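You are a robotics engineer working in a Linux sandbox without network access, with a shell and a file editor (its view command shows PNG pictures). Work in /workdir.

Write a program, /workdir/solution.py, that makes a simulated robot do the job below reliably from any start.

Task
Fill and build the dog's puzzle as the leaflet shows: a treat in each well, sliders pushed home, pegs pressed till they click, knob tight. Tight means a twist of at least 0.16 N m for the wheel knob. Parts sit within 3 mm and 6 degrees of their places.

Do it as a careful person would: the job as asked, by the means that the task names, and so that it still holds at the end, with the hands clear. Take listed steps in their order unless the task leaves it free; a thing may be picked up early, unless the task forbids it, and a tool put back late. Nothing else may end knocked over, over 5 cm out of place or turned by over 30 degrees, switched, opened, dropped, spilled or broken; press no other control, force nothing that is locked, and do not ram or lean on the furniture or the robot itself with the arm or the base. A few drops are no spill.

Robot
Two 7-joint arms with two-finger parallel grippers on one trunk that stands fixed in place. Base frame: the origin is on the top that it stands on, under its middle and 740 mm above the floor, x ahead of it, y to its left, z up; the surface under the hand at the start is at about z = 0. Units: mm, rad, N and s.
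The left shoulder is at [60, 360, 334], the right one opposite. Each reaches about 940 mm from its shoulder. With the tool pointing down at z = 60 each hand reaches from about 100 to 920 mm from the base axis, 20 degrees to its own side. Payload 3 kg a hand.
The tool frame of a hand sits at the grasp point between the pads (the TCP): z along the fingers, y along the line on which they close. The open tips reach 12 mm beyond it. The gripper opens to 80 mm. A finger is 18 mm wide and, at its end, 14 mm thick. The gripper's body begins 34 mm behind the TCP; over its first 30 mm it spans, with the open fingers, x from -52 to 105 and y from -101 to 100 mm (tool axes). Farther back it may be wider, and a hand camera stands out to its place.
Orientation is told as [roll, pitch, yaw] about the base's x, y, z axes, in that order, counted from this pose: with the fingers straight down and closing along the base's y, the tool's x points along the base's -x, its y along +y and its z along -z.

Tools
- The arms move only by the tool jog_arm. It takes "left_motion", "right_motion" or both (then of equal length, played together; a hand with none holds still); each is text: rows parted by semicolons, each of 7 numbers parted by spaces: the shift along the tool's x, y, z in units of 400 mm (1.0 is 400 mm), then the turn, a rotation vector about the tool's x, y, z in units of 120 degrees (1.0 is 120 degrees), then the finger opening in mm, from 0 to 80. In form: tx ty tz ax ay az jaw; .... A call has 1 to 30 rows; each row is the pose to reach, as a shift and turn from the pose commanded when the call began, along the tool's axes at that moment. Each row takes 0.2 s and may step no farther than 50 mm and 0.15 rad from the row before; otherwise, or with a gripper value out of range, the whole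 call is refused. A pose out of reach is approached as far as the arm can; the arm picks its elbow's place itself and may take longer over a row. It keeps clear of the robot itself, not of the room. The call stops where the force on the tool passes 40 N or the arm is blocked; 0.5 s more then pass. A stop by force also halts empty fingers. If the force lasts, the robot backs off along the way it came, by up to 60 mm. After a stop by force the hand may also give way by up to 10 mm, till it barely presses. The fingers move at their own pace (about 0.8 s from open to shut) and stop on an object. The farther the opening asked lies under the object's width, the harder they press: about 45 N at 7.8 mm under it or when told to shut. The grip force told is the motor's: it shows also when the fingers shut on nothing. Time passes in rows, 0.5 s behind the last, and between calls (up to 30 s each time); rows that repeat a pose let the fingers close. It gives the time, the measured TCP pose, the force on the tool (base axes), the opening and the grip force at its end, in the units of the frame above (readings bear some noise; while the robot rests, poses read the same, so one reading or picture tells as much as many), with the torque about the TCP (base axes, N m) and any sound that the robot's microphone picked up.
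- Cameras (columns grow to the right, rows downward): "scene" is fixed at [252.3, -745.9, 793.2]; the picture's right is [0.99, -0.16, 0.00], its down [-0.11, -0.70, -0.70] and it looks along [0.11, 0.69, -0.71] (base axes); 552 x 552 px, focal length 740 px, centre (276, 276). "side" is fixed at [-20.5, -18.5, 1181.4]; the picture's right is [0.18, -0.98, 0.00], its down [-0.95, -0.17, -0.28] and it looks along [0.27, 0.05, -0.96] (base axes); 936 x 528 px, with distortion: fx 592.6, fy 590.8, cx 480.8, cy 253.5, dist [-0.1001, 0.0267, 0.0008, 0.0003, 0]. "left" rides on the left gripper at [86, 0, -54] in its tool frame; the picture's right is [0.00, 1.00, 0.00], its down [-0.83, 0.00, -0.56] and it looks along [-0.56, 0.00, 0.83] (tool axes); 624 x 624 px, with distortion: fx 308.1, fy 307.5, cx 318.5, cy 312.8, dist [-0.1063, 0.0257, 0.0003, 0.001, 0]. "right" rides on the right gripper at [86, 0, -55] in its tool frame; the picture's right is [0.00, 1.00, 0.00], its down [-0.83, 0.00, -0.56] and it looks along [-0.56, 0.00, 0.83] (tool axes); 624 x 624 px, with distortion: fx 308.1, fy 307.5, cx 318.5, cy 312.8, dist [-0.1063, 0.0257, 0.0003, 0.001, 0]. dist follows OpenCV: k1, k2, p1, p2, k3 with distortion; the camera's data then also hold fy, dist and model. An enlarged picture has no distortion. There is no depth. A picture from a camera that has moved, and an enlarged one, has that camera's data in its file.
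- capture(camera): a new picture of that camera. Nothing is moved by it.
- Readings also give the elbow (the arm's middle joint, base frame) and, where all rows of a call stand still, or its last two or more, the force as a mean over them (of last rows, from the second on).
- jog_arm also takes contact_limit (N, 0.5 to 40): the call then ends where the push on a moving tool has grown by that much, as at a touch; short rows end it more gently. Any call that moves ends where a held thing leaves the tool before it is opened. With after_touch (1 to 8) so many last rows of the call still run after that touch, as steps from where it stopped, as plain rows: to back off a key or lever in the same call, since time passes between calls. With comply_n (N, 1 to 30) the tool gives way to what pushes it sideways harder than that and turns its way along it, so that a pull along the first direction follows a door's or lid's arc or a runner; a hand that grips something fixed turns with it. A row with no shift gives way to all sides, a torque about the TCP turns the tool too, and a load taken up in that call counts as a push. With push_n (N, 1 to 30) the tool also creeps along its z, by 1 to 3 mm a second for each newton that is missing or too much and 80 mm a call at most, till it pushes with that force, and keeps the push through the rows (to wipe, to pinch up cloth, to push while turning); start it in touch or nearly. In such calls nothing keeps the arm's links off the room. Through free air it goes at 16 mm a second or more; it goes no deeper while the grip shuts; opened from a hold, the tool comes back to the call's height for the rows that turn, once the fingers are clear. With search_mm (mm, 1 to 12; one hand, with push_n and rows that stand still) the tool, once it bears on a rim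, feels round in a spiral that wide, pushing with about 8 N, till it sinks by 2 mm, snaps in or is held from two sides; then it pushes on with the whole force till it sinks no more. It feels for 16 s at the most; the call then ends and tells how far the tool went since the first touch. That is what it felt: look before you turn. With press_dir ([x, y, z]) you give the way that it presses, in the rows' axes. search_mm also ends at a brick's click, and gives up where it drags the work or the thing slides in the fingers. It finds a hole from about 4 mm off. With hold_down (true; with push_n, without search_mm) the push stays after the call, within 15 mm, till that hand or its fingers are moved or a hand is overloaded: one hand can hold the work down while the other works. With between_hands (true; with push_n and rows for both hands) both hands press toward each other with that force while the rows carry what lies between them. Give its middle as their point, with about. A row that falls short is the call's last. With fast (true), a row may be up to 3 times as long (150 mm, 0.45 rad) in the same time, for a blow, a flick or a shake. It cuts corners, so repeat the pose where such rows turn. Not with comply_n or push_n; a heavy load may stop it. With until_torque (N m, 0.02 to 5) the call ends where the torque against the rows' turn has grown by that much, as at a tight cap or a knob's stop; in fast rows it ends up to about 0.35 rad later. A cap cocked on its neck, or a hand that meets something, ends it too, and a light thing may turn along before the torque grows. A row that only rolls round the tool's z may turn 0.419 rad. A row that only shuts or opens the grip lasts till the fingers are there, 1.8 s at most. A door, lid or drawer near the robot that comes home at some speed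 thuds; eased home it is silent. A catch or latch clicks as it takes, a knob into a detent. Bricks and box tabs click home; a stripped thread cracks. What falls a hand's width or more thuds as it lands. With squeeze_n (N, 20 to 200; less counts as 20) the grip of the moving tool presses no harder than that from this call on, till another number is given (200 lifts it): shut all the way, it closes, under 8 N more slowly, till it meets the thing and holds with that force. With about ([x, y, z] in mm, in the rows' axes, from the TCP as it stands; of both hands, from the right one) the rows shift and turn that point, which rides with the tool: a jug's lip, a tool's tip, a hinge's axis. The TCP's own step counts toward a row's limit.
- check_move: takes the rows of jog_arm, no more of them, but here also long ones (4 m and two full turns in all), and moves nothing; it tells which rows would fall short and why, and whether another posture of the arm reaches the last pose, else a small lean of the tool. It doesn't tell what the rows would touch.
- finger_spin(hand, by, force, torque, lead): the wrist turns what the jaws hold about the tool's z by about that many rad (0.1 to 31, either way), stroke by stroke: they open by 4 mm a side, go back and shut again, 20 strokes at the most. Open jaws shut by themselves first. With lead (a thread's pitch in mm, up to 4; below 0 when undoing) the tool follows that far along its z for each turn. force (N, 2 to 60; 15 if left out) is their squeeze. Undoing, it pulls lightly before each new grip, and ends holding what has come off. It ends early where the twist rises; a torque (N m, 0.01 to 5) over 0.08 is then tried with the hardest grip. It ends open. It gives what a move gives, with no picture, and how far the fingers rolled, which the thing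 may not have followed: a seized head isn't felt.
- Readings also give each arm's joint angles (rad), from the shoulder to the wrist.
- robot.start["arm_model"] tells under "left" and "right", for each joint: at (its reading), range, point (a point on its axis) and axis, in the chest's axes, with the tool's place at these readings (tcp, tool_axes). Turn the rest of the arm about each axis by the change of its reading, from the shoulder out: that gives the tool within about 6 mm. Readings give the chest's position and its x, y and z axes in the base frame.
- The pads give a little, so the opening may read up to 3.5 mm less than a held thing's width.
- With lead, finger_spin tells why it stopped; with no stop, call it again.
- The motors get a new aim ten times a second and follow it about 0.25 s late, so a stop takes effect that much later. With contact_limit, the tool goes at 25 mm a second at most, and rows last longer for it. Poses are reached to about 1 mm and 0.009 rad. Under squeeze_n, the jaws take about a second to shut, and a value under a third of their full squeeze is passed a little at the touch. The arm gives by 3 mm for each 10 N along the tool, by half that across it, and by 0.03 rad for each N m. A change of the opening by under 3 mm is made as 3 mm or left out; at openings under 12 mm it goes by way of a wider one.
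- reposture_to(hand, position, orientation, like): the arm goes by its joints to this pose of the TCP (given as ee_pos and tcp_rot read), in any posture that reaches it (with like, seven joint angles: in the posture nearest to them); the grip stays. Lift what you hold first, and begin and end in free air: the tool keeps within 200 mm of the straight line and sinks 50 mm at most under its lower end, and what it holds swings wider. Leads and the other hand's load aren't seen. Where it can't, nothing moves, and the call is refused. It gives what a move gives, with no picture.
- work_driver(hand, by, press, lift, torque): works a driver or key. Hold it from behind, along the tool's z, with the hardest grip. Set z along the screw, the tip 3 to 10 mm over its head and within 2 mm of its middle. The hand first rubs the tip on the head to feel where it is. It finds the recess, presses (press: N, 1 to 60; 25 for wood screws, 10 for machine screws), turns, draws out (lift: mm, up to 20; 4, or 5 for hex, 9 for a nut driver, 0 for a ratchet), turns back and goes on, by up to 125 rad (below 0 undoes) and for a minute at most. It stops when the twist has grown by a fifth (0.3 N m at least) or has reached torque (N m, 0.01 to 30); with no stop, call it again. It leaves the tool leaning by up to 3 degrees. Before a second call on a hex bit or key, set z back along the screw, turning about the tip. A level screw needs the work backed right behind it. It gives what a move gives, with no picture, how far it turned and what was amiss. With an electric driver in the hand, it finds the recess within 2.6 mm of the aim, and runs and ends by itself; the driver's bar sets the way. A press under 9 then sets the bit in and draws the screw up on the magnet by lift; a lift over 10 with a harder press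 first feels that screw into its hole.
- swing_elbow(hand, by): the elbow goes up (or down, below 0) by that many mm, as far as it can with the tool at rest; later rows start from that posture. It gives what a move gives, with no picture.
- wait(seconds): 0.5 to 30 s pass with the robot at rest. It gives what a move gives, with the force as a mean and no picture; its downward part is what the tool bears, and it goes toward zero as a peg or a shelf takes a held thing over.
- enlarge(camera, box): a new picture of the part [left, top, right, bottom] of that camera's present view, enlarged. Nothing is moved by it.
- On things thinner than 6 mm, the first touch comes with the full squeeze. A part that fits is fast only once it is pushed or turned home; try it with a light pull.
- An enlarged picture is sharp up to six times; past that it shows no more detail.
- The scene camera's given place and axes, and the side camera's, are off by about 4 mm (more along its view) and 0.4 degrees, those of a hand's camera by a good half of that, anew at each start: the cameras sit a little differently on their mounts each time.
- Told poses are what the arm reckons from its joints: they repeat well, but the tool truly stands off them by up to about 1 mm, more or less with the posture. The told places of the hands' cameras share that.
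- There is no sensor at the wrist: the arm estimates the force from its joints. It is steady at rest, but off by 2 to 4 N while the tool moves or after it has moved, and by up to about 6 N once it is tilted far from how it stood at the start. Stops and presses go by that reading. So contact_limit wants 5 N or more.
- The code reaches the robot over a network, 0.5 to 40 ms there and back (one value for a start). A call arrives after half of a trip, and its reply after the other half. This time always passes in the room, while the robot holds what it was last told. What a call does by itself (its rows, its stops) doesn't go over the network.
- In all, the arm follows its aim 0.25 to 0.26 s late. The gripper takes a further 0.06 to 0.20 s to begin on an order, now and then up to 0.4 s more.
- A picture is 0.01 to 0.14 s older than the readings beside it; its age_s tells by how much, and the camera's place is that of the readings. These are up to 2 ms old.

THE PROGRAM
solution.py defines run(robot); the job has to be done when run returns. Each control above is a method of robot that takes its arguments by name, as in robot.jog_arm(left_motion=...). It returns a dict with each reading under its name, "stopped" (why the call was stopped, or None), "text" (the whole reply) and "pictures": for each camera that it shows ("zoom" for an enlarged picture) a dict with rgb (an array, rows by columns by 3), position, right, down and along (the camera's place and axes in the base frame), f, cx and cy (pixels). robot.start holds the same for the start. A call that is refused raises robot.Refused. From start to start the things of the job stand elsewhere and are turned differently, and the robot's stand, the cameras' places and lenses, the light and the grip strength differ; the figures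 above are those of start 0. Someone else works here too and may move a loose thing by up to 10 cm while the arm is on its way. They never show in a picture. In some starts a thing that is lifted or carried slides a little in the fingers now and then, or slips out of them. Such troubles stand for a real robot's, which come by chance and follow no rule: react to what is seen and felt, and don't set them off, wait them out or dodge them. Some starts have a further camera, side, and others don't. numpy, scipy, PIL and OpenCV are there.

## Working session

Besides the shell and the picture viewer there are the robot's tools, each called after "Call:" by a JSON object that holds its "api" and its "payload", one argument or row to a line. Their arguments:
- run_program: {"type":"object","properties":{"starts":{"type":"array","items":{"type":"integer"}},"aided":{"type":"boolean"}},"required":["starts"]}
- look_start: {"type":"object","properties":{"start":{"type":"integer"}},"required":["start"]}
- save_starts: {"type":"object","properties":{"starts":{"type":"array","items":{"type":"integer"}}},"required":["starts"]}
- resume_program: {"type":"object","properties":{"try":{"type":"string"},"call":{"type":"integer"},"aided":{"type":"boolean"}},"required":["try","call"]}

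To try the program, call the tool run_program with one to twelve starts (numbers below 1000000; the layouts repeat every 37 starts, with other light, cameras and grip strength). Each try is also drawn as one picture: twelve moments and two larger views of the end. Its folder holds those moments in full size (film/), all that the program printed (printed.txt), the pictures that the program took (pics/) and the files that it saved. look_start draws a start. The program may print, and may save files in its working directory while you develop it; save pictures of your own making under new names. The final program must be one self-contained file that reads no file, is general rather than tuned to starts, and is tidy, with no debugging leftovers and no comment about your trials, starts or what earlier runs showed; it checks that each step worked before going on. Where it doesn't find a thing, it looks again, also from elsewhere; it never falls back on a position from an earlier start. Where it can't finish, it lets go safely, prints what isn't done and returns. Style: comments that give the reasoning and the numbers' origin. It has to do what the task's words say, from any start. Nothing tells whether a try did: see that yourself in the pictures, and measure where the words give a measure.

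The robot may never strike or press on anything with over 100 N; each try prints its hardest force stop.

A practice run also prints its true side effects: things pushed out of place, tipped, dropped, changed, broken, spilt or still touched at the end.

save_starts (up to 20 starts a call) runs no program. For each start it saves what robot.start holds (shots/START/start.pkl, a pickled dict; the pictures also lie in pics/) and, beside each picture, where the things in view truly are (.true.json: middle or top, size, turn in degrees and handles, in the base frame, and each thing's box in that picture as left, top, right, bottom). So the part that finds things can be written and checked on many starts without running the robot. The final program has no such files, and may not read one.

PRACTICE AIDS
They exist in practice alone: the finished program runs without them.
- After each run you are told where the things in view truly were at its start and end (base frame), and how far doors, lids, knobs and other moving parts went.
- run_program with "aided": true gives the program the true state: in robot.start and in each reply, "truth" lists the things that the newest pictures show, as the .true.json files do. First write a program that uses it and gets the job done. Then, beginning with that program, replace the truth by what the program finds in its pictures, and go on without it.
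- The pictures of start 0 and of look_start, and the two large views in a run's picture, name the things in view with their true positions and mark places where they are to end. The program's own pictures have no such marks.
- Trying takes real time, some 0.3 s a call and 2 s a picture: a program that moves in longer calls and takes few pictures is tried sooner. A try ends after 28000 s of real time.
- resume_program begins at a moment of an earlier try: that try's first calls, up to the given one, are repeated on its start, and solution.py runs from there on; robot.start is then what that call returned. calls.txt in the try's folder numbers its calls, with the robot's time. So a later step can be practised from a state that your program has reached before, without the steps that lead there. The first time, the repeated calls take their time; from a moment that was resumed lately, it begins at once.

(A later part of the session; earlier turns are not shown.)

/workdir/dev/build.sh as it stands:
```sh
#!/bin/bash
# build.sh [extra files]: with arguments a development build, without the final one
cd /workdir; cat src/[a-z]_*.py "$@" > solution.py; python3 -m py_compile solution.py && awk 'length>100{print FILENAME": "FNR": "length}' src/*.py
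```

```bash
cd /workdir; sed -n 1,50p src/c_shapes.py; cat src/d_view.py src/e_colour.py
```

```text
# ---------------------------------------------------------------------------------------------
# Shapes. The sizes are measured in enlarged pictures, against the table top at z = 0.
# ---------------------------------------------------------------------------------------------

ANGLES = np.arange(96) * 2 * math.pi / 96
RADIAL = np.stack([np.cos(ANGLES), np.sin(ANGLES), 0 * ANGLES], 1)


def oblong(half_x, half_y, corner):
    """A rectangle with rounded corners, as its radius at each of the ANGLES."""
    low, high = np.zeros(len(ANGLES)), np.full(len(ANGLES), half_x + half_y)
    for _ in range(20):
        radius = (low + high) / 2
        over = np.abs(radius[:, None] * RADIAL[:, :2]) - [half_x - corner, half_y - corner]
        outside = np.linalg.norm(np.maximum(over, 0), axis=1) > corner
        low, high = np.where(outside, low, radius), np.where(outside, radius, high)
    return low


def octagon(half_x, half_y, cut):
    """A rectangle with its corners cut off, as its radius at each of the ANGLES."""
    x, y = np.abs(RADIAL[:, :2]).T
    return 1 / np.max([x / half_x, y / half_y, (x + y) / (half_x + half_y - cut)], 0)


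def circle(x, y, z, radius):
    """An edge on a level face, as points and tangents."""
    radial = RADIAL[::3]
    return np.array([x, y, z]) + radius * radial, np.cross(UP, radial)


def segment(start, end):
    start, end = np.array(start, float), np.array(end, float)
    shares = np.linspace(0.05, 0.95, max(3, int(np.linalg.norm(end - start) / 6)))[:, None]
    return start + shares * (end - start), np.tile(unit(end - start), (len(shares), 1))


class Shape:
    """A solid stacked from level outlines (radius, height), with marks on its upper faces.

    Its own frame has z along its axis and the origin at half its height, or else at its foot.
    """

    def __init__(self, outlines, marks=(), window=None, centred=True):
        self.radii = np.array([np.broadcast_to(radius, ANGLES.shape) for radius, _ in outlines])
        heights = np.array([height for _, height in outlines], float)
        self.height, self.radius = heights[-1], self.radii.max()
        origin = self.height / 2 * centred * UP
        self.levels = heights - origin[2]
        self.rings = self.radii[:, :, None] * RADIAL + self.levels[:, None, None] * UP
# ---------------------------------------------------------------------------------------------
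# Pictures, and fitting a shape's edges to them
# ---------------------------------------------------------------------------------------------

def box(xs, ys, zs):
    return np.array([[x, y, z] for x in xs for y in ys for z in zs], float)


def finger_blocks(gap):
    """Corner points of the fingers' parts in the tool frame, for an opening."""
    blocks = []
    for side in (-1, 1):
        for block in (box((-9, 9), (0.5, 14), (-9, 11.5)),
                      np.vstack([box((-9, 9), (6, 16), (-9,)), box((-11, 11), (12, 28), (-36,))])):
            blocks.append((block + [0, gap / 2, 0]) * [1, side, 1])
    return blocks


@dataclass
class Pose:
    """Where a shape's own frame lies."""
    middle: np.ndarray
    axes: np.ndarray

    def to_base(self, points):
        return self.middle + np.asarray(points, float) @ self.axes.T

    def to_own(self, points):
        return (points - self.middle) @ self.axes

    def moved(self, twist):
        return Pose(self.middle + twist[:3], turn(twist[3:]) @ self.axes)

    def seen_from(self, other):
        return Pose(other.to_own(self.middle), other.axes.T @ self.axes)

    def carried_by(self, other):
        return Pose(other.to_base(self.middle), other.axes @ self.axes)

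    @property
    def tilt(self):
        return math.acos(np.clip(self.axes[2, 2], -1, 1))

    @property
    def yaw(self):
        return heading(self.axes[:, 0])


class View:
    """A hand camera's picture, with the hand's pose and, once it is known, the camera's seat."""

    def __init__(self, picture, tool, gap, seat=None):
        self.rgb, self.tool, self.gap = picture["rgb"], tool, gap
        self.focal = np.array([picture["f"], picture.get("fy") or picture["f"]], float)
        self.centre = np.array([picture["cx"], picture["cy"]], float)
        self.dist = np.zeros(5) if picture.get("dist") is None else np.array(picture["dist"])
        self.camera = Pose(np.array(picture["position"]) if seat is None else tool.to_base(seat),
                           np.array([picture[key] for key in ("right", "down", "along")]).T)
        # Logarithms make an edge count alike in light and shade; the 12 damps the grain in the
        # dark. Red against green counts double, as it parts the treats from the wood.
        red, green, blue = np.log(self.rgb.astype(np.float32) + 12).transpose(2, 0, 1)
        tones = np.dstack([(red + 2 * green + blue) / 4, 2 * (red - green), blue - green])
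        self.tones = cv2.GaussianBlur(tones, (0, 0), 0.8)
        self.free = self.beside_the_hand()
        self.labels = None  # each pixel's material, once the wood's tone is known

    def project(self, points):
        own = self.camera.to_own(np.asarray(points, float))
        x, y = np.moveaxis(own[..., :2] / np.maximum(own[..., 2:], 1), -1, 0)
        k1, k2, p1, p2, k3 = self.dist
        r2 = np.minimum(x * x + y * y, 3.0)  # the lens model holds up to the picture's corners
        gain = 1 + r2 * (k1 + r2 * (k2 + r2 * k3))
        bent = np.stack([x * gain + 2 * p1 * x * y + p2 * (r2 + 2 * x * x),
                         y * gain + p1 * (r2 + 2 * y * y) + 2 * p2 * x * y], -1)
        return self.centre + self.focal * bent

    def on_level(self, pixels, height):
        """Where the rays of these pixels meet a height."""
        bent = ((np.reshape(pixels, (-1, 1, 2)) - self.centre) / self.focal).astype(float)
        flat = cv2.undistortPoints(bent, np.eye(3), self.dist)[:, 0]
        rays = np.hstack([flat, np.ones((len(flat), 1))]) @ self.camera.axes.T
        return self.camera.middle + rays * (
            (height - self.camera.middle[2]) / np.minimum(rays[:, 2:], -1e-3))

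    def scale(self, point):
        """Pixels for a millimetre at this point."""
        return self.focal[0] / max(self.camera.to_own(point)[2], 30)

    def cover(self, mask, points, value=1):
        """Paints the outline of a convex body into a mask."""
        pixels = np.clip(self.project(points), -5000, 5000).astype(np.float32)
        cv2.fillConvexPoly(mask, np.round(cv2.convexHull(pixels) * 8).astype(np.int32), value,
                           shift=3)

    def beside_the_hand(self):
        mask = np.ones(self.rgb.shape[:2], np.uint8)
        for block in finger_blocks(self.gap):
            self.cover(mask, self.tool.to_base(block), 0)
        mask[max(0, int(self.project(self.tool.to_base([22, 40, -34]))[1])):] = 0  # the palm
        size = 2 * round(1.5 * self.scale(self.tool.middle)) + 1
        return cv2.erode(mask, np.ones((size, size), np.uint8), borderValue=1)

    def sample(self, image, pixels):
        """Image values at pixels (any array that ends in 2); 0 outside the picture."""
        grid = np.ascontiguousarray(pixels, np.float32).reshape(-1, pixels.shape[-2], 2)
        values = cv2.remap(image, grid, None, cv2.INTER_LINEAR)
        return values.reshape(pixels.shape[:-1] + image.shape[2:])

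    def clear_of(self, covers):
        """A mask of the pixels that neither the hand nor one of these convex bodies hides."""
        free = self.free.copy()
        free[:4], free[-4:], free[:, :4], free[:, -4:] = 0, 0, 0, 0
        for body in covers:
            self.cover(free, body, 0)
        return free

    def shows(self, points, covers=()):
        """The share of the points that are in sight."""
        return self.sample(self.clear_of(covers), self.project(points)).mean()


class Probes:
    """Lines across a shape's predicted edges in one view, with the edge strength along them."""

    COUNT = 41

    def __init__(self, view, shape, pose, reach, covers=(), above=-20.0):
        own, tangents = shape.edges(pose.to_own(view.camera.middle))
        points = pose.to_base(own)
        pixels = view.project(points)
        along = view.project(points + 0.1 * tangents @ pose.axes.T) - pixels
        along /= np.linalg.norm(along, axis=1, keepdims=True) + 1e-9
        free = view.clear_of(covers)
        seen = (view.sample(free, pixels) > 0) & (points[:, 2] > above)
        self.view = view
        self.own, self.points, self.pixels = own[seen], points[seen], pixels[seen]
        self.normals = along[seen, ::-1] * [-1, 1]
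        self.step = max(0.4, 2 * reach * view.scale(pose.middle) / (self.COUNT - 1))
        self.strength = np.zeros((0, self.COUNT))
        if seen.any():
            self.strength = self.measure(along[seen], free)

    def measure(self, along, free):
        offsets = (np.arange(self.COUNT) - self.COUNT // 2) * self.step
        lines = self.pixels[:, None] + offsets[:, None] * self.normals[:, None]
        tones = sum(self.view.sample(self.view.tones, lines + side * along[:, None])
                    for side in (-1.5, 0, 1.5)) / 3
        slope = np.linalg.norm(np.gradient(tones, axis=1), axis=2) / min(self.step, 1.5)
        slope *= self.view.sample(free, lines) > 0
        # Each clear edge becomes a peak near 1, whatever its contrast; the wood's grain and
        # the picture's noise, with slopes of about 0.01 a pixel, stay low.
        nearby = ndimage.maximum_filter1d(slope, 2 * math.ceil(3 / self.step) + 1, axis=1)
        return (slope / (nearby + 1e-6)) ** 2 * nearby ** 2 / (nearby ** 2 + 0.025 ** 2)

    def rates(self, middle, twists):
        """How many steps each edge point moves along its line for each twist."""
        shifts = twists[:, None, :3] + np.cross(twists[:, None, 3:], self.points - middle)
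        moved = self.view.project(self.points + 0.01 * shifts) - self.pixels
        return np.einsum("kij,ij->ik", moved, self.normals) / (0.01 * self.step)

    def nearest_peaks(self, width):
        """Offset (steps) and strength of the edge within this many pixels of the prediction."""
        middle, rows = self.COUNT // 2, np.arange(len(self.strength))
        closeness = np.exp(-0.5 * ((np.arange(self.COUNT) - middle) * self.step / width) ** 2)
        index = np.clip((self.strength * closeness).argmax(1), 1, self.COUNT - 2)
        for _ in range(3):
            before, at, after = (self.strength[rows, index + k] for k in (-1, 0, 1))
            index = np.clip(index + (after > at) - (before > np.maximum(at, after)), 1,
                            self.COUNT - 2)
        before, at, after = (self.strength[rows, index + k] for k in (-1, 0, 1))
        fraction = np.clip((before - after) / (2 * np.minimum(before - 2 * at + after, -1e-6)),
                           -1, 1)
        return index + fraction - middle, at * closeness[index]


def shifts(*directions):
    return [np.r_[direction, 0, 0, 0] for direction in directions]


def swings(*directions):
    return [np.r_[0, 0, 0, direction] for direction in directions]


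def vote(strength, rates, spread, random):
    """The change of pose that most edge points agree on, by narrowing random draws."""
    rows, middle = np.arange(len(strength)), strength.shape[1] // 2
    mean = np.zeros(rates.shape[1])
    for blur in (2.0, 1.4, 1.0, 0.6):
        smooth = ndimage.gaussian_filter1d(strength, blur, axis=1)
        smooth[:, [0, -1]] = smooth.mean()
        draws = random.multivariate_normal(mean, spread, 300, method="cholesky")
        draws[0] = mean
        index = np.clip(np.rint(draws @ rates.T).astype(int) + middle, 0, 2 * middle)
        scores = smooth[rows, index].mean(1) - 0.002 * (draws ** 2).sum(1)
        best = draws[np.argsort(-scores)[:25]]
        mean = best[:4].mean(0)
        spread = 0.1 * spread + (best - mean).T @ (best - mean) / len(best)
    return mean


def fit(views, shape, pose, twists, reaches=(5.0, 2.0), covers=(), above=-20.0):
    """Moves the pose along the twists (each one likely step) till its edges meet the pictures'.

    Edges behind the covers (convex bodies) or sunk below a height are left out. Gives the pose
    and a score from 0 to 1: the share of edge points that lie on an edge.
    """
    twists, random = np.array(twists, float), np.random.default_rng(0)
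    for reach in (*reaches, None, None):
        probes = [Probes(view, shape, pose, reach or 1.5, covers, above) for view in views]
        rates = np.vstack([p.rates(pose.middle, twists) for p in probes if len(p.points)]
                          or [np.zeros((0, len(twists)))])
        if len(rates) < 20:
            return pose, 0.0
        if reach:
            spread = np.linalg.inv(rates.T @ rates / len(rates) / 6 ** 2 + np.eye(len(twists)))
            change = vote(np.vstack([p.strength for p in probes]), rates, spread, random)
        else:
            peaks = [p.nearest_peaks(max(1.2, 0.35 * p.view.scale(pose.middle))) for p in probes]
            offsets, weights = (np.concatenate(part) for part in zip(*peaks))
            weighted = rates.T * weights
            change = np.linalg.solve(weighted @ rates + 4 * np.eye(len(twists)), weighted @ offsets)
        pose = pose.moved(change @ twists)
    return pose, float(weights.mean())


X_AXIS, Y_AXIS = np.eye(3)[:2]
LEVEL_FREEDOM = shifts(3 * X_AXIS, 3 * Y_AXIS) + swings(0.02 * UP)


def fit_board(views, board, covers=()):
    """The board's pose and score near a guess.

    A board that is shifted along its rails still matches half of its edges, so a fit that
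    isn't plainly good is begun again from all round.
    """
    best = fit(views, BOARD, board, LEVEL_FREEDOM, (6, 2), covers)
    for angle in np.arange(8) * math.pi / 4:
        if best[1] < 0.68:
            start = Pose(board.middle + 10 * level(angle), board.axes)
            trial = fit(views, BOARD, start, LEVEL_FREEDOM, (8, 3), covers)
            best = trial if trial[1] > best[1] + 0.02 else best
    return best


class OpenFingers:
    """The edges that a hand's camera sees of its own fingers, wide open (tool frame)."""

    ENDS = np.array([[(7.3, 50.2, -4.6), (7.3, 50.2, 10.8)], [(7.3, 41, 10.9), (7.3, 50, 10.9)],
                     [(7.3, 55.5, -4.6), (7.3, 55.5, 10.8)],
                     [(7.3, 56.9, -4.6), (7.3, 65.9, -17.8)],
                     [(7.3, 48.9, -4.6), (-10.7, 48.9, -4.6)],
                     [(-10.7, 41, -4.1), (-10.7, 48, -4.1)],
                     [(-10.7, 48.6, -4.6), (-10.7, 57, -20.8)]])

    def edges(self, _eye):
        lines = np.vstack([self.ENDS, self.ENDS * [1, -1, 1]])
        return (np.vstack([np.linspace(a, b, 11)[1:-1] for a, b in lines]),
                np.repeat([unit(b - a) for a, b in lines], 9, axis=0))


def camera_seat(view):
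    """Where the camera sits in the tool's frame.

    Its told place is off by about 2 mm. Measured against the fingers, most of the error of its
    told axes drops out as well, since the work is about as far off as they are.
    """
    view.free[:] = 1
    freedom = shifts(*2.5 * view.tool.axes.T)
    tool, score = fit([view], OpenFingers(), view.tool, freedom, (7, 3, 1.5))
    if score < 0.6:
        raise Trouble("a camera doesn't make out its own fingers")
    return tool.to_own(view.camera.middle)

# ---------------------------------------------------------------------------------------------
# Colours
# ---------------------------------------------------------------------------------------------

# Each material from light to shade: log brightness, red less green, blue less green, all
# counted from the table's wood, which takes out a camera's exposure and colour cast.
MATERIALS = {
    "wood": [(0.35, -0.11, 0.08), (-0.2, 0.04, -0.04), (-1.4, 0.14, -0.03)],
    "treat": [(0.0, 0.17, -0.03), (-0.9, 0.38, -0.16), (-1.5, 0.55, 0.12)],
    "rack": [(-0.45, 0.15, 0.08), (-1.4, 0.27, 0.05)],
    "orange": [(0.15, 0.2, -0.2), (-0.6, 0.55, -0.6), (-1.5, 0.9, -0.3)],
    "red": [(-0.3, 0.7, 0.3), (-1.5, 1.35, 0.2)],
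    "yellow": [(0.4, -0.16, -0.5), (-0.3, 0.02, -1.05), (-1.1, 0.2, -0.9)],
    "blue": [(-0.2, -0.5, 0.85), (-0.9, -0.7, 1.0), (-1.5, -0.45, 0.8)],
    "purple": [(-0.1, 0.05, 0.85), (-0.6, 0.28, 1.2), (-1.3, 0.4, 1.1)],
    "teal": [(0.1, -0.6, 0.38), (-0.4, -1.2, 0.38), (-1.4, -1.1, 0.38), (-2.0, -0.6, 0.38)],
    "black": [(-0.9, -0.18, 0.35), (-2.4, -0.22, 0.37)],
    "pale": [(0.75, -0.26, 0.39), (-0.4, -0.18, 0.32), (0.4, -0.2, 0.26), (-0.2, -0.13, 0.17)],
}
SHADED_TREAT = ("treat", "rack", "orange")  # what a treat passes for down in a well
TONE_STEP = np.array([0.1, 0.02, 0.03])  # about the scatter of one material's tones
TONE_LOW, TONE_HIGH = np.array([-3.0, -1.5, -1.4]), np.array([1.0, 1.6, 1.5])


def material_table():
    """The nearest material (from 1 up) for each cell of tones."""
    seeds = np.zeros(((TONE_HIGH - TONE_LOW) / TONE_STEP + 1).astype(int), np.uint8)
    for number, path in enumerate(MATERIALS.values(), 1):
        for a, b in zip(path, path[1:]):
            cells = np.rint((np.linspace(a, b, 50) - TONE_LOW) / TONE_STEP).astype(int)
            seeds[tuple(cells.T)] = number
    nearest = ndimage.distance_transform_edt(seeds == 0, return_distances=False,
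                                             return_indices=True)
    return seeds[tuple(nearest)]


MATERIAL_TABLE = material_table()


def wood_tone(view):
    """The median tone of the table top."""
    pixels = np.mgrid[0:view.free.shape[1]:6, 0:view.free.shape[0]:6].reshape(2, -1).T
    tones = view.tones[pixels[:, 1], pixels[:, 0]] / [1, 2, 1]
    x, y, _ = view.on_level(pixels, 0).T
    wood = ((0 < x) & (x < 750) & (abs(y) < 600) & (view.free[pixels[:, 1], pixels[:, 0]] > 0)
            & (abs(tones[:, 1] - 0.28) < 0.18) & (tones[:, 2] < -0.25))  # as any camera shows it
    if wood.mean() < 0.1:
        raise Trouble("too little of the table is seen")
    return np.median(tones[wood], axis=0)


def label_materials(view, wood):
    """Each pixel's material; 0 where the hand is in the way."""
    tones = np.clip(view.tones / [1, 2, 1] - wood, TONE_LOW, TONE_HIGH - TONE_STEP)
    cells = np.rint((tones - TONE_LOW) / TONE_STEP).astype(np.int16)
    return MATERIAL_TABLE[cells[..., 0], cells[..., 1], cells[..., 2]] * view.free


def made_of(labels, *names):
    numbers = [list(MATERIALS).index(name) + 1 for name in names]
    return np.isin(labels, numbers).astype(np.uint8)


def share(view, points, *names):
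    """The share of these points at which a view shows one of the materials."""
    matches = made_of(view.labels, *names).astype(np.float32)
    return view.sample(matches, view.project(points)).mean(-1)
```

```bash
cd /workdir; cat src/f_find.py
```

```text
# ---------------------------------------------------------------------------------------------
# The parts, their places, and finding a part in a picture
# ---------------------------------------------------------------------------------------------

@dataclass(eq=False)
class Kind:
    """A sort of loose part."""
    name: str
    count: int
    shape: Shape
    materials: tuple  # its own, then those that it may pass for where it shines or is shaded
    grip: float  # the height above its foot at which the pads are to bear
    widths: tuple  # there, along its own x, and along y too if it is not round
    tilts: tuple = ()  # the turns (degrees, about its own x and y) at which it can also lie
    period: float = 0.0  # the turn about its axis after which it looks the same; 0 for any

    @property
    def lying(self):
        """The tilt at which it lies on its side, if it is round and can."""
        tilts = [x for x, _ in self.tilts if 90 <= x < 180 and not self.period]
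        return math.radians(tilts[0]) if tilts else None

    def rests(self):
        """The axes of all the ways it may lie, in steps that the edge fit can bridge."""
        upright = np.arange(0, self.period - 0.01, math.radians(15)) if self.period else [0]
        found = [turn_z(yaw) for yaw in upright]
        for tilt in self.tilts:
            yaws = np.arange(0, 6.2, math.radians(15)) if tilt[0] < 180 else [0]
            found += [turn_z(yaw) @ turn(np.radians([*tilt, 0])) for yaw in yaws]
        return found

    def resting(self, place, axes, floor):
        """The pose over this place with the lowest point on the floor."""
        depth = -(self.shape.hull @ axes[2]).min()
        return Pose(np.array([place[0], place[1], floor + depth]), axes)


# A treat may also lean on an edge. A fallen cone or slider lies on its rim and its head, which
# gives the odd angles.
KINDS = {kind.name: kind for kind in [
    Kind("wheel", 1, WHEEL, ("pale",), 14.5, (30,), (), 2 * math.pi),
    Kind("slider", 2, SLIDER, ("orange", "treat"), 16.5, (14, 26), ((116, 0), (0, 126)),
         math.pi),
    Kind("red cone", 1, CONE, ("red", "orange", "treat"), 30, (21.8,), ((106, 0),)),
    Kind("yellow cone", 1, CONE, ("yellow",), 30, (21.8,), ((106, 0),)),
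    Kind("blue cone", 1, CONE, ("blue",), 30, (21.8,), ((106, 0),)),
    Kind("knob", 1, KNOB, ("purple",), 11, (33.6,), ((90, 0), (180, 0))),
    Kind("treat", 8, TREAT, ("treat", "orange", "red"), 11, (22,), ((35, 0), (90, 0), (180, 0))),
    Kind("peg", 2, PEG, ("pale",), 23, (18,), ((90, 0), (180, 0))),
    Kind("collar", 1, COLLAR, ("black",), 8.5, (24,), ((90, 0),)),
]}


@dataclass(eq=False)
class Thing:
    kind: Kind
    pose: Pose

    def carried_by(self, frame):
        return Thing(self.kind, self.pose.carried_by(frame))

    def bodies(self):
        """Its convex pieces."""
        return [self.pose.to_base(piece) for piece in self.kind.shape.slices]

    @property
    def foot(self):
        return self.pose.to_base(self.kind.shape.hull)[:, 2].min()

    @property
    def top(self):
        return self.pose.to_base(self.kind.shape.hull)[:, 2].max()

    def outline(self, view):
        mask = np.zeros_like(view.free)
        for body in self.bodies():
            view.cover(mask, body)
        if self.kind.shape.window is not None:
            view.cover(mask, self.pose.to_base(self.kind.shape.window), 0)
        return mask & view.free


@dataclass
class Place:
    """Where a part belongs: its foot in the board's frame."""
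    name: str
    kind: Kind
    home: tuple
    entry: tuple  # where the hand lets it go, to be screwed, pushed or pressed home from there
    rim: float  # the height at which it may first touch something on its way down

    def thing(self, foot):
        return Thing(self.kind, self.kind.resting(foot, np.eye(3), foot[2]))


def leaflet_places():
    """In the leaflet's order. The wheel's window lies over the far well, along the board's y."""
    def place(name, kind, home, rim, entry=None):
        return Place(name, KINDS[kind], home, entry or home, rim)

    lips, sides = 41.0, list(zip(("first", "second"), CHANNELS))
    stack = BOARD_TOP + np.cumsum([0, WHEEL.height, COLLAR.height])
    return [
        *(place(f"treat {number}", "treat", (*well, WELL_FLOOR), lips)
          for number, well in enumerate(WELLS, 1)),
        place("wheel", "wheel", (*POST, stack[0]), POST_TOP),
        place("collar", "collar", (*POST, stack[1]), POST_TOP),
        place("knob", "knob", (*POST, stack[2]), POST_TOP, (*POST, 70.5)),  # the thread's start
        # A slider drops in where the channel has no lips, short of the peg's hole.
        *(place(f"{side} slider", "slider", (x, SLIDER_HOME, BOARD_TOP), lips, (x, -45, BOARD_TOP))
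          for side, x in sides),
        # A peg's 12 mm shank goes in freely but for the last 5.6 mm.
        *(place(f"{side} peg", "peg", (x, PEG_HOLE, BOARD_TOP - 12), lips,
                (x, PEG_HOLE, BOARD_TOP - 6)) for side, x in sides),
        *(place(f"{colour} cone", f"{colour} cone", (*well, BOARD_TOP - 7), BOARD_TOP)
          for colour, well in CONE_WELLS.items()),
    ]


PLACES = leaflet_places()


def centroid(mask):
    moments = cv2.moments(mask, True)
    return np.array([moments["m10"], moments["m01"]]) / max(moments["m00"], 1)


def patch_near(view, kind, guess):
    """The pixels of a kind's colours round the guess, following their middle a little way."""
    scale, centre = view.scale(guess), view.project(guess)
    size = np.ones((max(1, round(scale)),) * 2, np.uint8)
    mask = cv2.morphologyEx(made_of(view.labels, *kind.materials), cv2.MORPH_OPEN, size)
    reach = np.linalg.norm(kind.shape.hull, axis=1).max() + 2
    for slack in (6, 3, 1):
        disc = np.zeros_like(mask)
        cv2.circle(disc, [int(value) for value in centre], int((reach + slack) * scale), 1, -1)
        patch = mask & disc
        centre = centroid(patch) if patch.any() else centre
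    return patch


def overlap(outline, patch):
    return cv2.countNonZero(outline & patch) / max(cv2.countNonZero(outline | patch), 1)


def fit_window(view, pose, covers=()):
    """The wheel's turn shows in so few edge points that it is fitted apart from its place."""
    return fit([view], WHEEL, pose, swings(0.1 * UP), (8,), covers)


def refine(view, thing, floors):
    """Fits a thing's edges and sets it on the nearest of the floors. Gives the edge score."""
    kind, pose = thing.kind, thing.pose
    sight = unit(pose.middle - view.camera.middle)
    across = unit(np.cross(UP, pose.axes[:, 2]) + 1e-6 * X_AXIS)
    flat = abs(pose.axes[2, 2]) > 0.999
    turns = swings(0.2 * UP) if kind.shape is SLIDER or not flat else []
    if kind.name == "treat":
        turns = swings(0.25 * across, 0.25 * np.cross(pose.axes[:, 2], across))
    level_shifts = shifts(2 * X_AXIS, 2 * Y_AXIS)
    thing.pose, _ = fit([view], kind.shape, pose, level_shifts + shifts(5 * sight) + turns,
                        (4.0, 2.0))
    if kind.name == "treat" and abs(thing.pose.axes[2, 2]) > math.cos(0.2):
        thing.pose.axes, turns = pose.axes if flat else np.eye(3), []
    # Only its size tells how far off it is, to 1 % or so: only from close by does that
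    # outweigh the likeliest floor.
    doubt = 0.025 * np.linalg.norm(pose.middle - view.camera.middle)
    floor = min(floors, key=lambda height: abs(height - thing.foot) + doubt * (height != floors[0]))
    thing.pose.middle = thing.pose.middle + sight * (floor - thing.foot) / sight[2]
    thing.pose, score = fit([view], kind.shape, thing.pose, level_shifts + turns, ())
    if kind.shape is WHEEL:
        thing.pose, score = fit_window(view, thing.pose)
    return score


def right_way_up(view, thing, known):
    """Tells a thing's ends apart by a dark middle: a treat's spot on top, the knob's hole below.

    Seen edge-on, it keeps the direction known from an earlier look.
    """
    pose, shape = thing.pose, thing.kind.shape
    facing = unit(view.camera.middle - pose.middle) @ pose.axes[:, 2]
    rings = pose.to_base([circle(0, 0, math.copysign(shape.height / 2, facing), radius)[0]
                          for radius in (2.5, 7)])
    agrees = not known or known.axes[:, 2] @ pose.axes[:, 2] > 0
    if abs(facing) > (0.25 if known else 0.1) and view.shows(rings) > 0.8:
        middle, rim = np.median(view.sample(view.tones, view.project(rings))[..., 0], axis=1)
        dark = rim - middle > 0.3  # the spot and the hole are darker by 0.6 or more
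        agrees = (dark == (shape is TREAT)) == (facing > 0)
    return pose if agrees else Pose(pose.middle, pose.axes * [1, -1, -1])


def locate(view, kind, guess, floors, least, known=None):
    """The thing of this kind near the guess in an enlarged view, or None.

    Each way it may lie is laid over the patch of its colour, and those that match best have
    their edges fitted, after the pose known from an earlier look and the upright one. The
    product of edge score and overlap has to reach the least that is asked.
    """
    patch = patch_near(view, kind, guess)
    if not patch.any():
        return None
    centre, trials = centroid(patch), []
    for axes in ([known.axes] if known else []) + kind.rests():
        thing = Thing(kind, kind.resting(guess, axes, floors[0]))
        for _ in range(2):
            seen, wanted = view.on_level([centroid(thing.outline(view)), centre],
                                         thing.pose.middle[2])
            thing.pose.middle = thing.pose.middle + np.clip(wanted - seen, -25, 25)
        trials.append((overlap(thing.outline(view), patch), thing))
    first = bool(known) + (not kind.period)
    trials[first:] = sorted(trials[first:], key=lambda trial: -trial[0])
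    trials = trials[:17 if kind.shape in (TREAT, KNOB) else 8]  # their outlines tell little
    if known:  # unshifted, too, since a sheen on the wood can lead the patch astray
        trials.insert(1, (0, Thing(kind, replace(known))))
    best, best_score = None, 0.0
    for _, thing in trials:
        score = refine(view, thing, floors) * overlap(thing.outline(view), patch)
        if score > best_score + 0.01:
            best, best_score = thing, score
        if best_score > 0.72:
            break
    if best_score <= least:
        return None
    if kind.shape in (TREAT, KNOB):
        best.pose = right_way_up(view, best, known)
    if kind.shape is KNOB and best.pose.tilt > 3:
        refine(view, best, [floor + KNOB_DOME for floor in floors])
    return best
```

```bash
cd /workdir; dev/build.sh dev/wrap.py
```

```text
(no output)
```

Call:
{"api": "run_program", "payload": {
  "starts": [379,751,759,762,765,772,764,775],
  "aided": true
}}

```text
start 379: the program ran to its end; ended at 698 s after 541 calls; force stops 0; side effects: none; picture: runs/042_start379/film.png
truly, at the start (base frame, mm): puzzle board middle [326.0, 163.0, 37.0], turned 179.0 degrees; round dog treat middle [281.0, 431.0, 16.0], turned -79.0 degrees; round dog treat middle [405.0, 619.0, 8.0], turned 10.0 degrees; round dog treat middle [393.0, 501.0, 8.0], turned -24.0 degrees; round dog treat middle [425.0, 705.0, 8.0], turned 89.0 degrees; round dog treat middle [561.0, 399.0, 8.0], turned 117.0 degrees; round dog treat middle [546.0, 286.0, 8.0], turned -52.0 degrees; round dog treat middle [595.0, 140.0, 8.0], turned 172.0 degrees; round dog treat middle [362.0, 387.0, 11.0], turned 176.0 degrees; window wheel middle [463.0, 415.0, 11.0], turned -93.0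 degrees; wheel collar middle [555.0, 636.0, 5.0], turned 129.0 degrees; puzzle slider middle [382.0, -109.0, 14.0], turned 164.0 degrees; puzzle slider middle [172.0, -220.0, 14.0], turned 122.0 degrees; red cone middle [272.0, -136.0, 21.0], turned -176.0 degrees; yellow cone middle [232.0, -52.0, 21.0], turned -51.0 degrees; blue cone middle [320.0, -230.0, 21.0], turned 39.0 degrees
truly, at the end (base frame, mm): puzzle board middle [325.0, 155.0, 37.0], turned 179.0 degrees; round dog treat middle [273.0, 221.0, 16.0], turned -64.0 degrees; round dog treat middle [325.0, 85.0, 16.0], turned -81.0 degrees; round dog treat middle [381.0, 218.0, 16.0], turned -72.0 degrees; round dog treat middle [352.0, 130.0, 16.0], turned 118.0 degrees; round dog treat middle [326.0, 220.0, 16.0], turned 73.0 degrees; round dog treat middle [443.0, 92.0, 16.0], turned -71.0 degrees; round dog treat middle [299.0, 132.0, 16.0], turned 169.0 degrees; round dog treat middle [206.0, 97.0, 16.0], turned -162.0 degrees; window wheel middle [325.0, 115.0, 42.0], turned 179.0 degrees; wheel collar middle [325.0, 115.0, 58.0], turned 69.0 degrees; puzzle slider middle [442.0, 90.0, 45.0], turned 179.0 degrees; puzzle slider middle [206.0, 96.0, 45.0], turned -1.0 degrees; red cone middle [381.0, 217.0, 45.0], turned -101.0 degrees; yellow cone middle [327.0, 219.0, 45.0], turned -49.0 degrees; blue cone middle [273.0, 220.0, 45.0], turned 69.0 degrees
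treat 5: the treat stays 1.5 mm above its seat
The puzzle is filled and built.
 t 698.3

start 751: the program ran to its end; ended at 757 s after 602 calls; force stops 1, the hardest at 40 N; side effects: none; picture: runs/042_start751/film.png
truly, at the start (base frame, mm): puzzle board middle [315.0, -123.0, 37.0], turned 3.0 degrees; round dog treat middle [404.0, 251.0, 8.0], turned 121.0 degrees; round dog treat middle [575.0, 119.0, 8.0], turned 7.0 degrees; round dog treat middle [140.0, 57.0, 8.0], turned 105.0 degrees; round dog treat middle [146.0, 220.0, 8.0], turned 129.0 degrees; round dog treat middle [476.0, 221.0, 12.0], turned 30.0 degrees; round dog treat middle [206.0, 238.0, 8.0], turned 78.0 degrees; round dog treat middle [307.0, 96.0, 16.0], turned 73.0 degrees; round dog treat middle [446.0, 22.0, 8.0], turned -24.0 degrees; window wheel middle [469.0, 123.0, 11.0], turned -98.0 degrees; wheel collar middle [458.0, 216.0, 5.0], turned -110.0 degrees; puzzle slider middle [207.0, -414.0, 14.0], turned 138.0 degrees; puzzle slider middle [233.0, -324.0, 14.0], turned -68.0 degrees; red cone middle [494.0, -531.0, 21.0], turned 40.0 degrees; yellow cone middle [210.0, -502.0, 21.0], turned -68.0 degrees; blue cone middle [310.0, -496.0, 21.0], turned 107.0 degrees
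truly, at the end (base frame, mm): puzzle board middle [312.0, -111.0, 37.0], turned 4.0 degrees; round dog treat middle [189.0, -58.0, 16.0], turned 44.0 degrees; round dog treat middle [283.0, -87.0, 16.0], turned 23.0 degrees; round dog treat middle [426.0, -42.0, 16.0], turned 60.0 degrees; round dog treat middle [369.0, -172.0, 16.0], turned 131.0 degrees; round dog treat middle [263.0, -178.0, 16.0], turned -2.0 degrees; round dog treat middle [316.0, -176.0, 16.0], turned 110.0 degrees; round dog treat middle [337.0, -85.0, 16.0], turned 43.0 degrees; round dog treat middle [305.0, -40.0, 16.0], turned -37.0 degrees; window wheel middle [309.0, -71.0, 42.0], turned 4.0 degrees; wheel collar middle [309.0, -71.0, 58.0], turned -140.0 degrees; puzzle slider middle [425.0, -41.0, 45.0], turned -176.0 degrees; puzzle slider middle [190.0, -56.0, 45.0], turned 4.0 degrees; red cone middle [263.0, -178.0, 45.0], turned 101.0 degrees; yellow cone middle [316.0, -175.0, 45.0], turned -9.0 degrees; blue cone middle [370.0, -171.0, 45.0], turned 166.0 degrees
treat 4: the fingers stopped at 0 mm, not on the treat
first peg: the peg can't be put there as it is held
The puzzle is filled and built.
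 t 756.6

start 759: the program ran to its end; ended at 723 s after 606 calls; force stops 1, the hardest at 40 N; side effects: none; picture: runs/042_start759/film.png
truly, at the start (base frame, mm): puzzle board middle [381.0, 264.0, 37.0], turned -86.0 degrees; round dog treat middle [454.0, 685.0, 8.0], turned 26.0 degrees; round dog treat middle [124.0, 604.0, 8.0], turned -56.0 degrees; round dog treat middle [458.0, 607.0, 8.0], turned 60.0 degrees; round dog treat middle [97.0, 661.0, 8.0], turned 37.0 degrees; round dog treat middle [100.0, 476.0, 8.0], turned -97.0 degrees; round dog treat middle [563.0, 340.0, 8.0], turned 168.0 degrees; round dog treat middle [427.0, 502.0, 8.0], turned 90.0 degrees; round dog treat middle [516.0, 455.0, 8.0], turned 163.0 degrees; window wheel middle [555.0, 547.0, 11.0], turned -89.0 degrees; wheel collar middle [494.0, 756.0, 5.0], turned 140.0 degrees; puzzle slider middle [247.0, 6.0, 14.0], turned -174.0 degrees; puzzle slider middle [455.0, -102.0, 14.0], turned -34.0 degrees; red cone middle [550.0, -27.0, 21.0], turned -179.0 degrees; yellow cone middle [556.0, 179.0, 21.0], turned -23.0 degrees; blue cone middle [217.0, 137.0, 21.0], turned 20.0 degrees
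truly, at the end (base frame, mm): puzzle board middle [380.0, 263.0, 37.0], turned -87.0 degrees; round dog treat middle [450.0, 267.0, 16.0], turned -19.0 degrees; round dog treat middle [316.0, 259.0, 16.0], turned -131.0 degrees; round dog treat middle [403.0, 291.0, 16.0], turned -1.0 degrees; round dog treat middle [320.0, 205.0, 16.0], turned -98.0 degrees; round dog treat middle [449.0, 149.0, 16.0], turned 150.0 degrees; round dog treat middle [435.0, 384.0, 16.0], turned 76.0 degrees; round dog treat middle [407.0, 238.0, 16.0], turned 132.0 degrees; window wheel middle [420.0, 265.0, 42.0], turned -86.0 degrees; wheel collar middle [419.0, 266.0, 58.0], turned 80.0 degrees; puzzle slider middle [435.0, 384.0, 45.0], turned -87.0 degrees; puzzle slider middle [449.0, 149.0, 45.0], turned -87.0 degrees; red cone middle [313.0, 313.0, 45.0], turned -118.0 degrees; yellow cone middle [316.0, 259.0, 45.0], turned 19.0 degrees; blue cone middle [319.0, 205.0, 45.0], turned 40.0 degrees; wheel knob middle [420.0, 265.0, 72.0], turned -14.0 degrees
collar: the collar is no longer where it was seen
red cone: the right hand was stopped on its way: stopped in row 7 (right hand): the arm was blocked; the commanded pose is now the measured one
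red cone: the right hand was stopped on its way: stopped in row 1 (left hand): the arm was blocked (upper arm on the other arm); the commanded pose is now the measured one
red cone: the right hand was stopped on its way: stopped in row 1 (right hand): the arm was blocked (forearm on the other arm); the commanded pose is now the measured one
The puzzle is filled and built.
 t 722.9

start 762: the program ran to its end; ended at 793 s after 625 calls; force stops 0; side effects: none; picture: runs/042_start762/film.png
truly, at the start (base frame, mm): puzzle board middle [340.0, 124.0, 37.0], turned -2.0 degrees; round dog treat middle [522.0, 330.0, 8.0], turned -32.0 degrees; round dog treat middle [459.0, 345.0, 8.0], turned 105.0 degrees; round dog treat middle [148.0, 502.0, 8.0], turned 110.0 degrees; round dog treat middle [352.0, 360.0, 16.0], turned -113.0 degrees; round dog treat middle [452.0, 276.0, 8.0], turned -159.0 degrees; round dog treat middle [531.0, 141.0, 8.0], turned 84.0 degrees; round dog treat middle [199.0, 359.0, 8.0], turned 85.0 degrees; round dog treat middle [317.0, 426.0, 16.0], turned -157.0 degrees; window wheel middle [632.0, 400.0, 11.0], turned -30.0 degrees; wheel collar middle [300.0, 522.0, 5.0], turned 104.0 degrees; puzzle slider middle [360.0, -81.0, 14.0], turned 160.0 degrees; puzzle slider middle [283.0, -313.0, 14.0], turned 112.0 degrees; red cone middle [199.0, -304.0, 21.0], turned 6.0 degrees; yellow cone middle [208.0, -111.0, 21.0], turned 1.0 degrees; blue cone middle [440.0, -292.0, 21.0], turned 89.0 degrees
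truly, at the end (base frame, mm): puzzle board middle [339.0, 123.0, 37.0], turned -2.0 degrees; round dog treat middle [459.0, 181.0, 16.0], turned -45.0 degrees; round dog treat middle [223.0, 188.0, 16.0], turned 123.0 degrees; round dog treat middle [391.0, 58.0, 16.0], turned 22.0 degrees; round dog treat middle [313.0, 148.0, 16.0], turned -155.0 degrees; round dog treat middle [341.0, 195.0, 16.0], turned -161.0 degrees; round dog treat middle [367.0, 146.0, 16.0], turned 69.0 degrees; round dog treat middle [337.0, 60.0, 16.0], turned 53.0 degrees; round dog treat middle [283.0, 62.0, 16.0], turned 159.0 degrees; window wheel middle [340.0, 164.0, 42.0], turned -2.0 degrees; wheel collar middle [340.0, 163.0, 58.0], turned 30.0 degrees; puzzle slider middle [224.0, 190.0, 45.0], turned 178.0 degrees; puzzle slider middle [460.0, 182.0, 45.0], turned 178.0 degrees; red cone middle [283.0, 61.0, 45.0], turned -39.0 degrees; yellow cone middle [337.0, 59.0, 45.0], turned -62.0 degrees; blue cone middle [391.0, 58.0, 45.0], turned 73.0 degrees
treat 4: the fingers stopped at 0 mm, not on the treat
yellow cone: the yellow cone slipped out of the fingers
yellow cone: the fingers stopped at 30 mm, not on the yellow cone
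The puzzle is filled and built.
 t 793.3

start 765: the program ran to its end; ended at 684 s after 589 calls; force stops 0; side effects: none; picture: runs/042_start765/film.png
truly, at the start (base frame, mm): puzzle board middle [241.0, -53.0, 37.0], turned 0.0 degrees; round dog treat middle [405.0, 346.0, 11.0], turned -108.0 degrees; round dog treat middle [436.0, 116.0, 8.0], turned -31.0 degrees; round dog treat middle [229.0, 91.0, 8.0], turned -15.0 degrees; round dog treat middle [177.0, 100.0, 8.0], turned 40.0 degrees; round dog treat middle [338.0, 270.0, 16.0], turned -173.0 degrees; round dog treat middle [602.0, 211.0, 8.0], turned -65.0 degrees; round dog treat middle [620.0, 267.0, 8.0], turned -155.0 degrees; round dog treat middle [512.0, 446.0, 8.0], turned -172.0 degrees; window wheel middle [468.0, 215.0, 11.0], turned -90.0 degrees; wheel collar middle [489.0, 127.0, 5.0], turned 19.0 degrees; puzzle slider middle [499.0, -28.0, 14.0], turned -77.0 degrees; puzzle slider middle [524.0, -414.0, 14.0], turned 90.0 degrees; red cone middle [265.0, -392.0, 21.0], turned -19.0 degrees; yellow cone middle [500.0, -112.0, 21.0], turned 144.0 degrees; blue cone middle [179.0, -237.0, 21.0], turned -91.0 degrees
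truly, at the end (base frame, mm): puzzle board middle [242.0, -51.0, 37.0], turned 0.0 degrees; round dog treat middle [188.0, -115.0, 16.0], turned 123.0 degrees; round dog treat middle [269.0, -26.0, 16.0], turned -46.0 degrees; round dog treat middle [296.0, -115.0, 16.0], turned -76.0 degrees; round dog treat middle [243.0, -116.0, 16.0], turned 54.0 degrees; round dog treat middle [361.0, 10.0, 16.0], turned 156.0 degrees; round dog treat middle [125.0, 12.0, 16.0], turned -180.0 degrees; round dog treat middle [215.0, -25.0, 16.0], turned 130.0 degrees; round dog treat middle [242.0, 22.0, 16.0], turned 121.0 degrees; window wheel middle [243.0, -11.0, 42.0], turned 0.0 degrees; wheel collar middle [242.0, -11.0, 58.0], turned 16.0 degrees; puzzle slider middle [125.0, 11.0, 45.0], turned 179.0 degrees; puzzle slider middle [361.0, 11.0, 45.0], turned 180.0 degrees; red cone middle [188.0, -115.0, 45.0], turned -35.0 degrees; yellow cone middle [242.0, -115.0, 45.0], turned 124.0 degrees; blue cone middle [296.0, -116.0, 45.0], turned -131.0 degrees
collar: the fingers stopped at 0 mm, not on the collar
The puzzle is filled and built.
 t 683.6

start 772: the program ran to its end; ended at 677 s after 539 calls; force stops 1, the hardest at 40 N; side effects: none; picture: runs/042_start772/film.png
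truly, at the start (base frame, mm): puzzle board middle [246.0, -2.0, 37.0], turned -6.0 degrees; round dog treat middle [390.0, 434.0, 8.0], turned 179.0 degrees; round dog treat middle [650.0, 284.0, 8.0], turned 127.0 degrees; round dog treat middle [239.0, 455.0, 8.0], turned -136.0 degrees; round dog treat middle [483.0, 111.0, 8.0], turned -170.0 degrees; round dog treat middle [504.0, 456.0, 8.0], turned 14.0 degrees; round dog treat middle [305.0, 455.0, 8.0], turned -35.0 degrees; round dog treat middle [302.0, 220.0, 16.0], turned -50.0 degrees; round dog treat middle [481.0, 8.0, 8.0], turned 120.0 degrees; window wheel middle [466.0, 206.0, 11.0], turned -94.0 degrees; wheel collar middle [592.0, 288.0, 5.0], turned -88.0 degrees; puzzle slider middle [305.0, -211.0, 14.0], turned -54.0 degrees; puzzle slider middle [494.0, -172.0, 14.0], turned -123.0 degrees; red cone middle [187.0, -321.0, 21.0], turned 84.0 degrees; yellow cone middle [309.0, -297.0, 21.0], turned -41.0 degrees; blue cone middle [257.0, -427.0, 21.0], turned -52.0 degrees
truly, at the end (base frame, mm): puzzle board middle [248.0, -5.0, 37.0], turned -6.0 degrees; round dog treat middle [242.0, -69.0, 16.0], turned 107.0 degrees; round dog treat middle [186.0, -64.0, 16.0], turned 49.0 degrees; round dog treat middle [294.0, -74.0, 16.0], turned 30.0 degrees; round dog treat middle [224.0, 22.0, 16.0], turned 161.0 degrees; round dog treat middle [372.0, 44.0, 16.0], turned -47.0 degrees; round dog treat middle [137.0, 69.0, 16.0], turned 26.0 degrees; round dog treat middle [256.0, 65.0, 16.0], turned -67.0 degrees; round dog treat middle [278.0, 16.0, 16.0], turned 101.0 degrees; window wheel middle [252.0, 35.0, 42.0], turned -6.0 degrees; wheel collar middle [252.0, 35.0, 58.0],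 turned -132.0 degrees; puzzle slider middle [138.0, 71.0, 45.0], turned -6.0 degrees; puzzle slider middle [373.0, 43.0, 45.0], turned 173.0 degrees; red cone middle [187.0, -63.0, 45.0], turned 114.0 degrees; yellow cone middle [241.0, -69.0, 45.0], turned -26.0 degrees; blue cone middle [295.0, -74.0, 45.0], turned -80.0 degrees
The puzzle is filled and built.
 t 676.8

start 764: the program ran to its end; ended at 684 s after 521 calls; force stops 1, the hardest at 40 N; side effects: none; picture: runs/042_start764/film.png
truly, at the start (base frame, mm): puzzle board middle [248.0, -25.0, 37.0], turned -3.0 degrees; round dog treat middle [230.0, 147.0, 8.0], turned 30.0 degrees; round dog treat middle [367.0, 385.0, 11.0], turned 20.0 degrees; round dog treat middle [540.0, 254.0, 8.0], turned 89.0 degrees; round dog treat middle [236.0, 282.0, 16.0], turned -107.0 degrees; round dog treat middle [567.0, 113.0, 8.0], turned 177.0 degrees; round dog treat middle [310.0, 439.0, 11.0], turned -27.0 degrees; round dog treat middle [579.0, 242.0, 8.0], turned -93.0 degrees; round dog treat middle [437.0, -53.0, 8.0], turned 97.0 degrees; window wheel middle [441.0, 254.0, 11.0], turned -98.0 degrees; wheel collar middle [449.0, 423.0, 5.0], turned -115.0 degrees; puzzle slider middle [280.0, -321.0, 14.0], turned -137.0 degrees; puzzle slider middle [434.0, -444.0, 14.0], turned 178.0 degrees; red cone middle [387.0, -286.0, 21.0], turned 73.0 degrees; yellow cone middle [335.0, -493.0, 21.0], turned 29.0 degrees; blue cone middle [392.0, -193.0, 21.0], turned 19.0 degrees
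truly, at the end (base frame, mm): puzzle board middle [247.0, -25.0, 37.0], turned -3.0 degrees; round dog treat middle [251.0, 46.0, 16.0], turned 15.0 degrees; round dog treat middle [191.0, -86.0, 16.0], turned 29.0 degrees; round dog treat middle [132.0, 44.0, 16.0], turned 88.0 degrees; round dog treat middle [221.0, 1.0, 16.0], turned -167.0 degrees; round dog treat middle [369.0, 30.0, 16.0], turned -120.0 degrees; round dog treat middle [275.0, -2.0, 16.0], turned 82.0 degrees; window wheel middle [249.0, 16.0, 42.0], turned -3.0 degrees; wheel collar middle [249.0, 16.0, 58.0], turned 170.0 degrees; puzzle slider middle [133.0, 43.0, 45.0], turned 177.0 degrees; puzzle slider middle [368.0, 31.0, 45.0], turned 177.0 degrees; red cone middle [190.0, -86.0, 45.0], turned 63.0 degrees; yellow cone middle [244.0, -89.0, 45.0], turned 104.0 degrees; blue cone middle [298.0, -92.0, 45.0], turned 19.0 degrees; wheel knob middle [249.0, 15.0, 72.0], turned -100.0 degrees; stop peg middle [365.0, -39.0, 35.0], turned -16.0 degrees
The puzzle is filled and built.
 t 684.1

start 775: the program ran to its end; ended at 740 s after 564 calls; force stops 2, the hardest at 40 N; side effects: none; picture: runs/042_start775/film.png
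truly, at the start (base frame, mm): puzzle board middle [370.0, 167.0, 37.0], turned -85.0 degrees; round dog treat middle [184.0, 442.0, 8.0], turned -33.0 degrees; round dog treat middle [234.0, 634.0, 8.0], turned 161.0 degrees; round dog treat middle [291.0, 677.0, 8.0], turned 102.0 degrees; round dog treat middle [424.0, 513.0, 8.0], turned -30.0 degrees; round dog treat middle [478.0, 574.0, 11.0], turned -116.0 degrees; round dog treat middle [377.0, 631.0, 8.0], turned -35.0 degrees; round dog treat middle [141.0, 501.0, 8.0], turned -33.0 degrees; round dog treat middle [640.0, 613.0, 8.0], turned 95.0 degrees; window wheel middle [570.0, 476.0, 11.0], turned -93.0 degrees; wheel collar middle [497.0, 563.0, 5.0], turned 134.0 degrees; puzzle slider middle [185.0, 129.0, 14.0], turned -11.0 degrees; puzzle slider middle [366.0, -42.0, 14.0], turned -5.0 degrees; red cone middle [84.0, -39.0, 21.0], turned -20.0 degrees; yellow cone middle [566.0, 18.0, 21.0], turned 136.0 degrees; blue cone middle [186.0, -121.0, 21.0], turned -131.0 degrees
truly, at the end (base frame, mm): puzzle board middle [370.0, 166.0, 37.0], turned -85.0 degrees; round dog treat middle [307.0, 160.0, 16.0], turned -151.0 degrees; round dog treat middle [444.0, 54.0, 16.0], turned 73.0 degrees; round dog treat middle [421.0, 289.0, 16.0], turned 42.0 degrees; round dog treat middle [442.0, 173.0, 16.0], turned -62.0 degrees; round dog treat middle [312.0, 106.0, 16.0], turned 49.0 degrees; round dog treat middle [392.0, 195.0, 16.0], turned -110.0 degrees; round dog treat middle [302.0, 214.0, 16.0], turned -139.0 degrees; round dog treat middle [397.0, 142.0, 16.0], turned -10.0 degrees; window wheel middle [411.0, 170.0, 42.0], turned -85.0 degrees; wheel collar middle [410.0, 170.0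, 58.0], turned 89.0 degrees; puzzle slider middle [422.0, 289.0, 45.0], turned -85.0 degrees; puzzle slider middle [443.0, 54.0, 45.0], turned 95.0 degrees; red cone middle [302.0, 214.0, 45.0], turned 25.0 degrees; yellow cone middle [306.0, 159.0, 45.0], turned -177.0 degrees; blue cone middle [312.0, 106.0, 45.0], turned -96.0 degrees
The puzzle is filled and built.
 t 739.8
```

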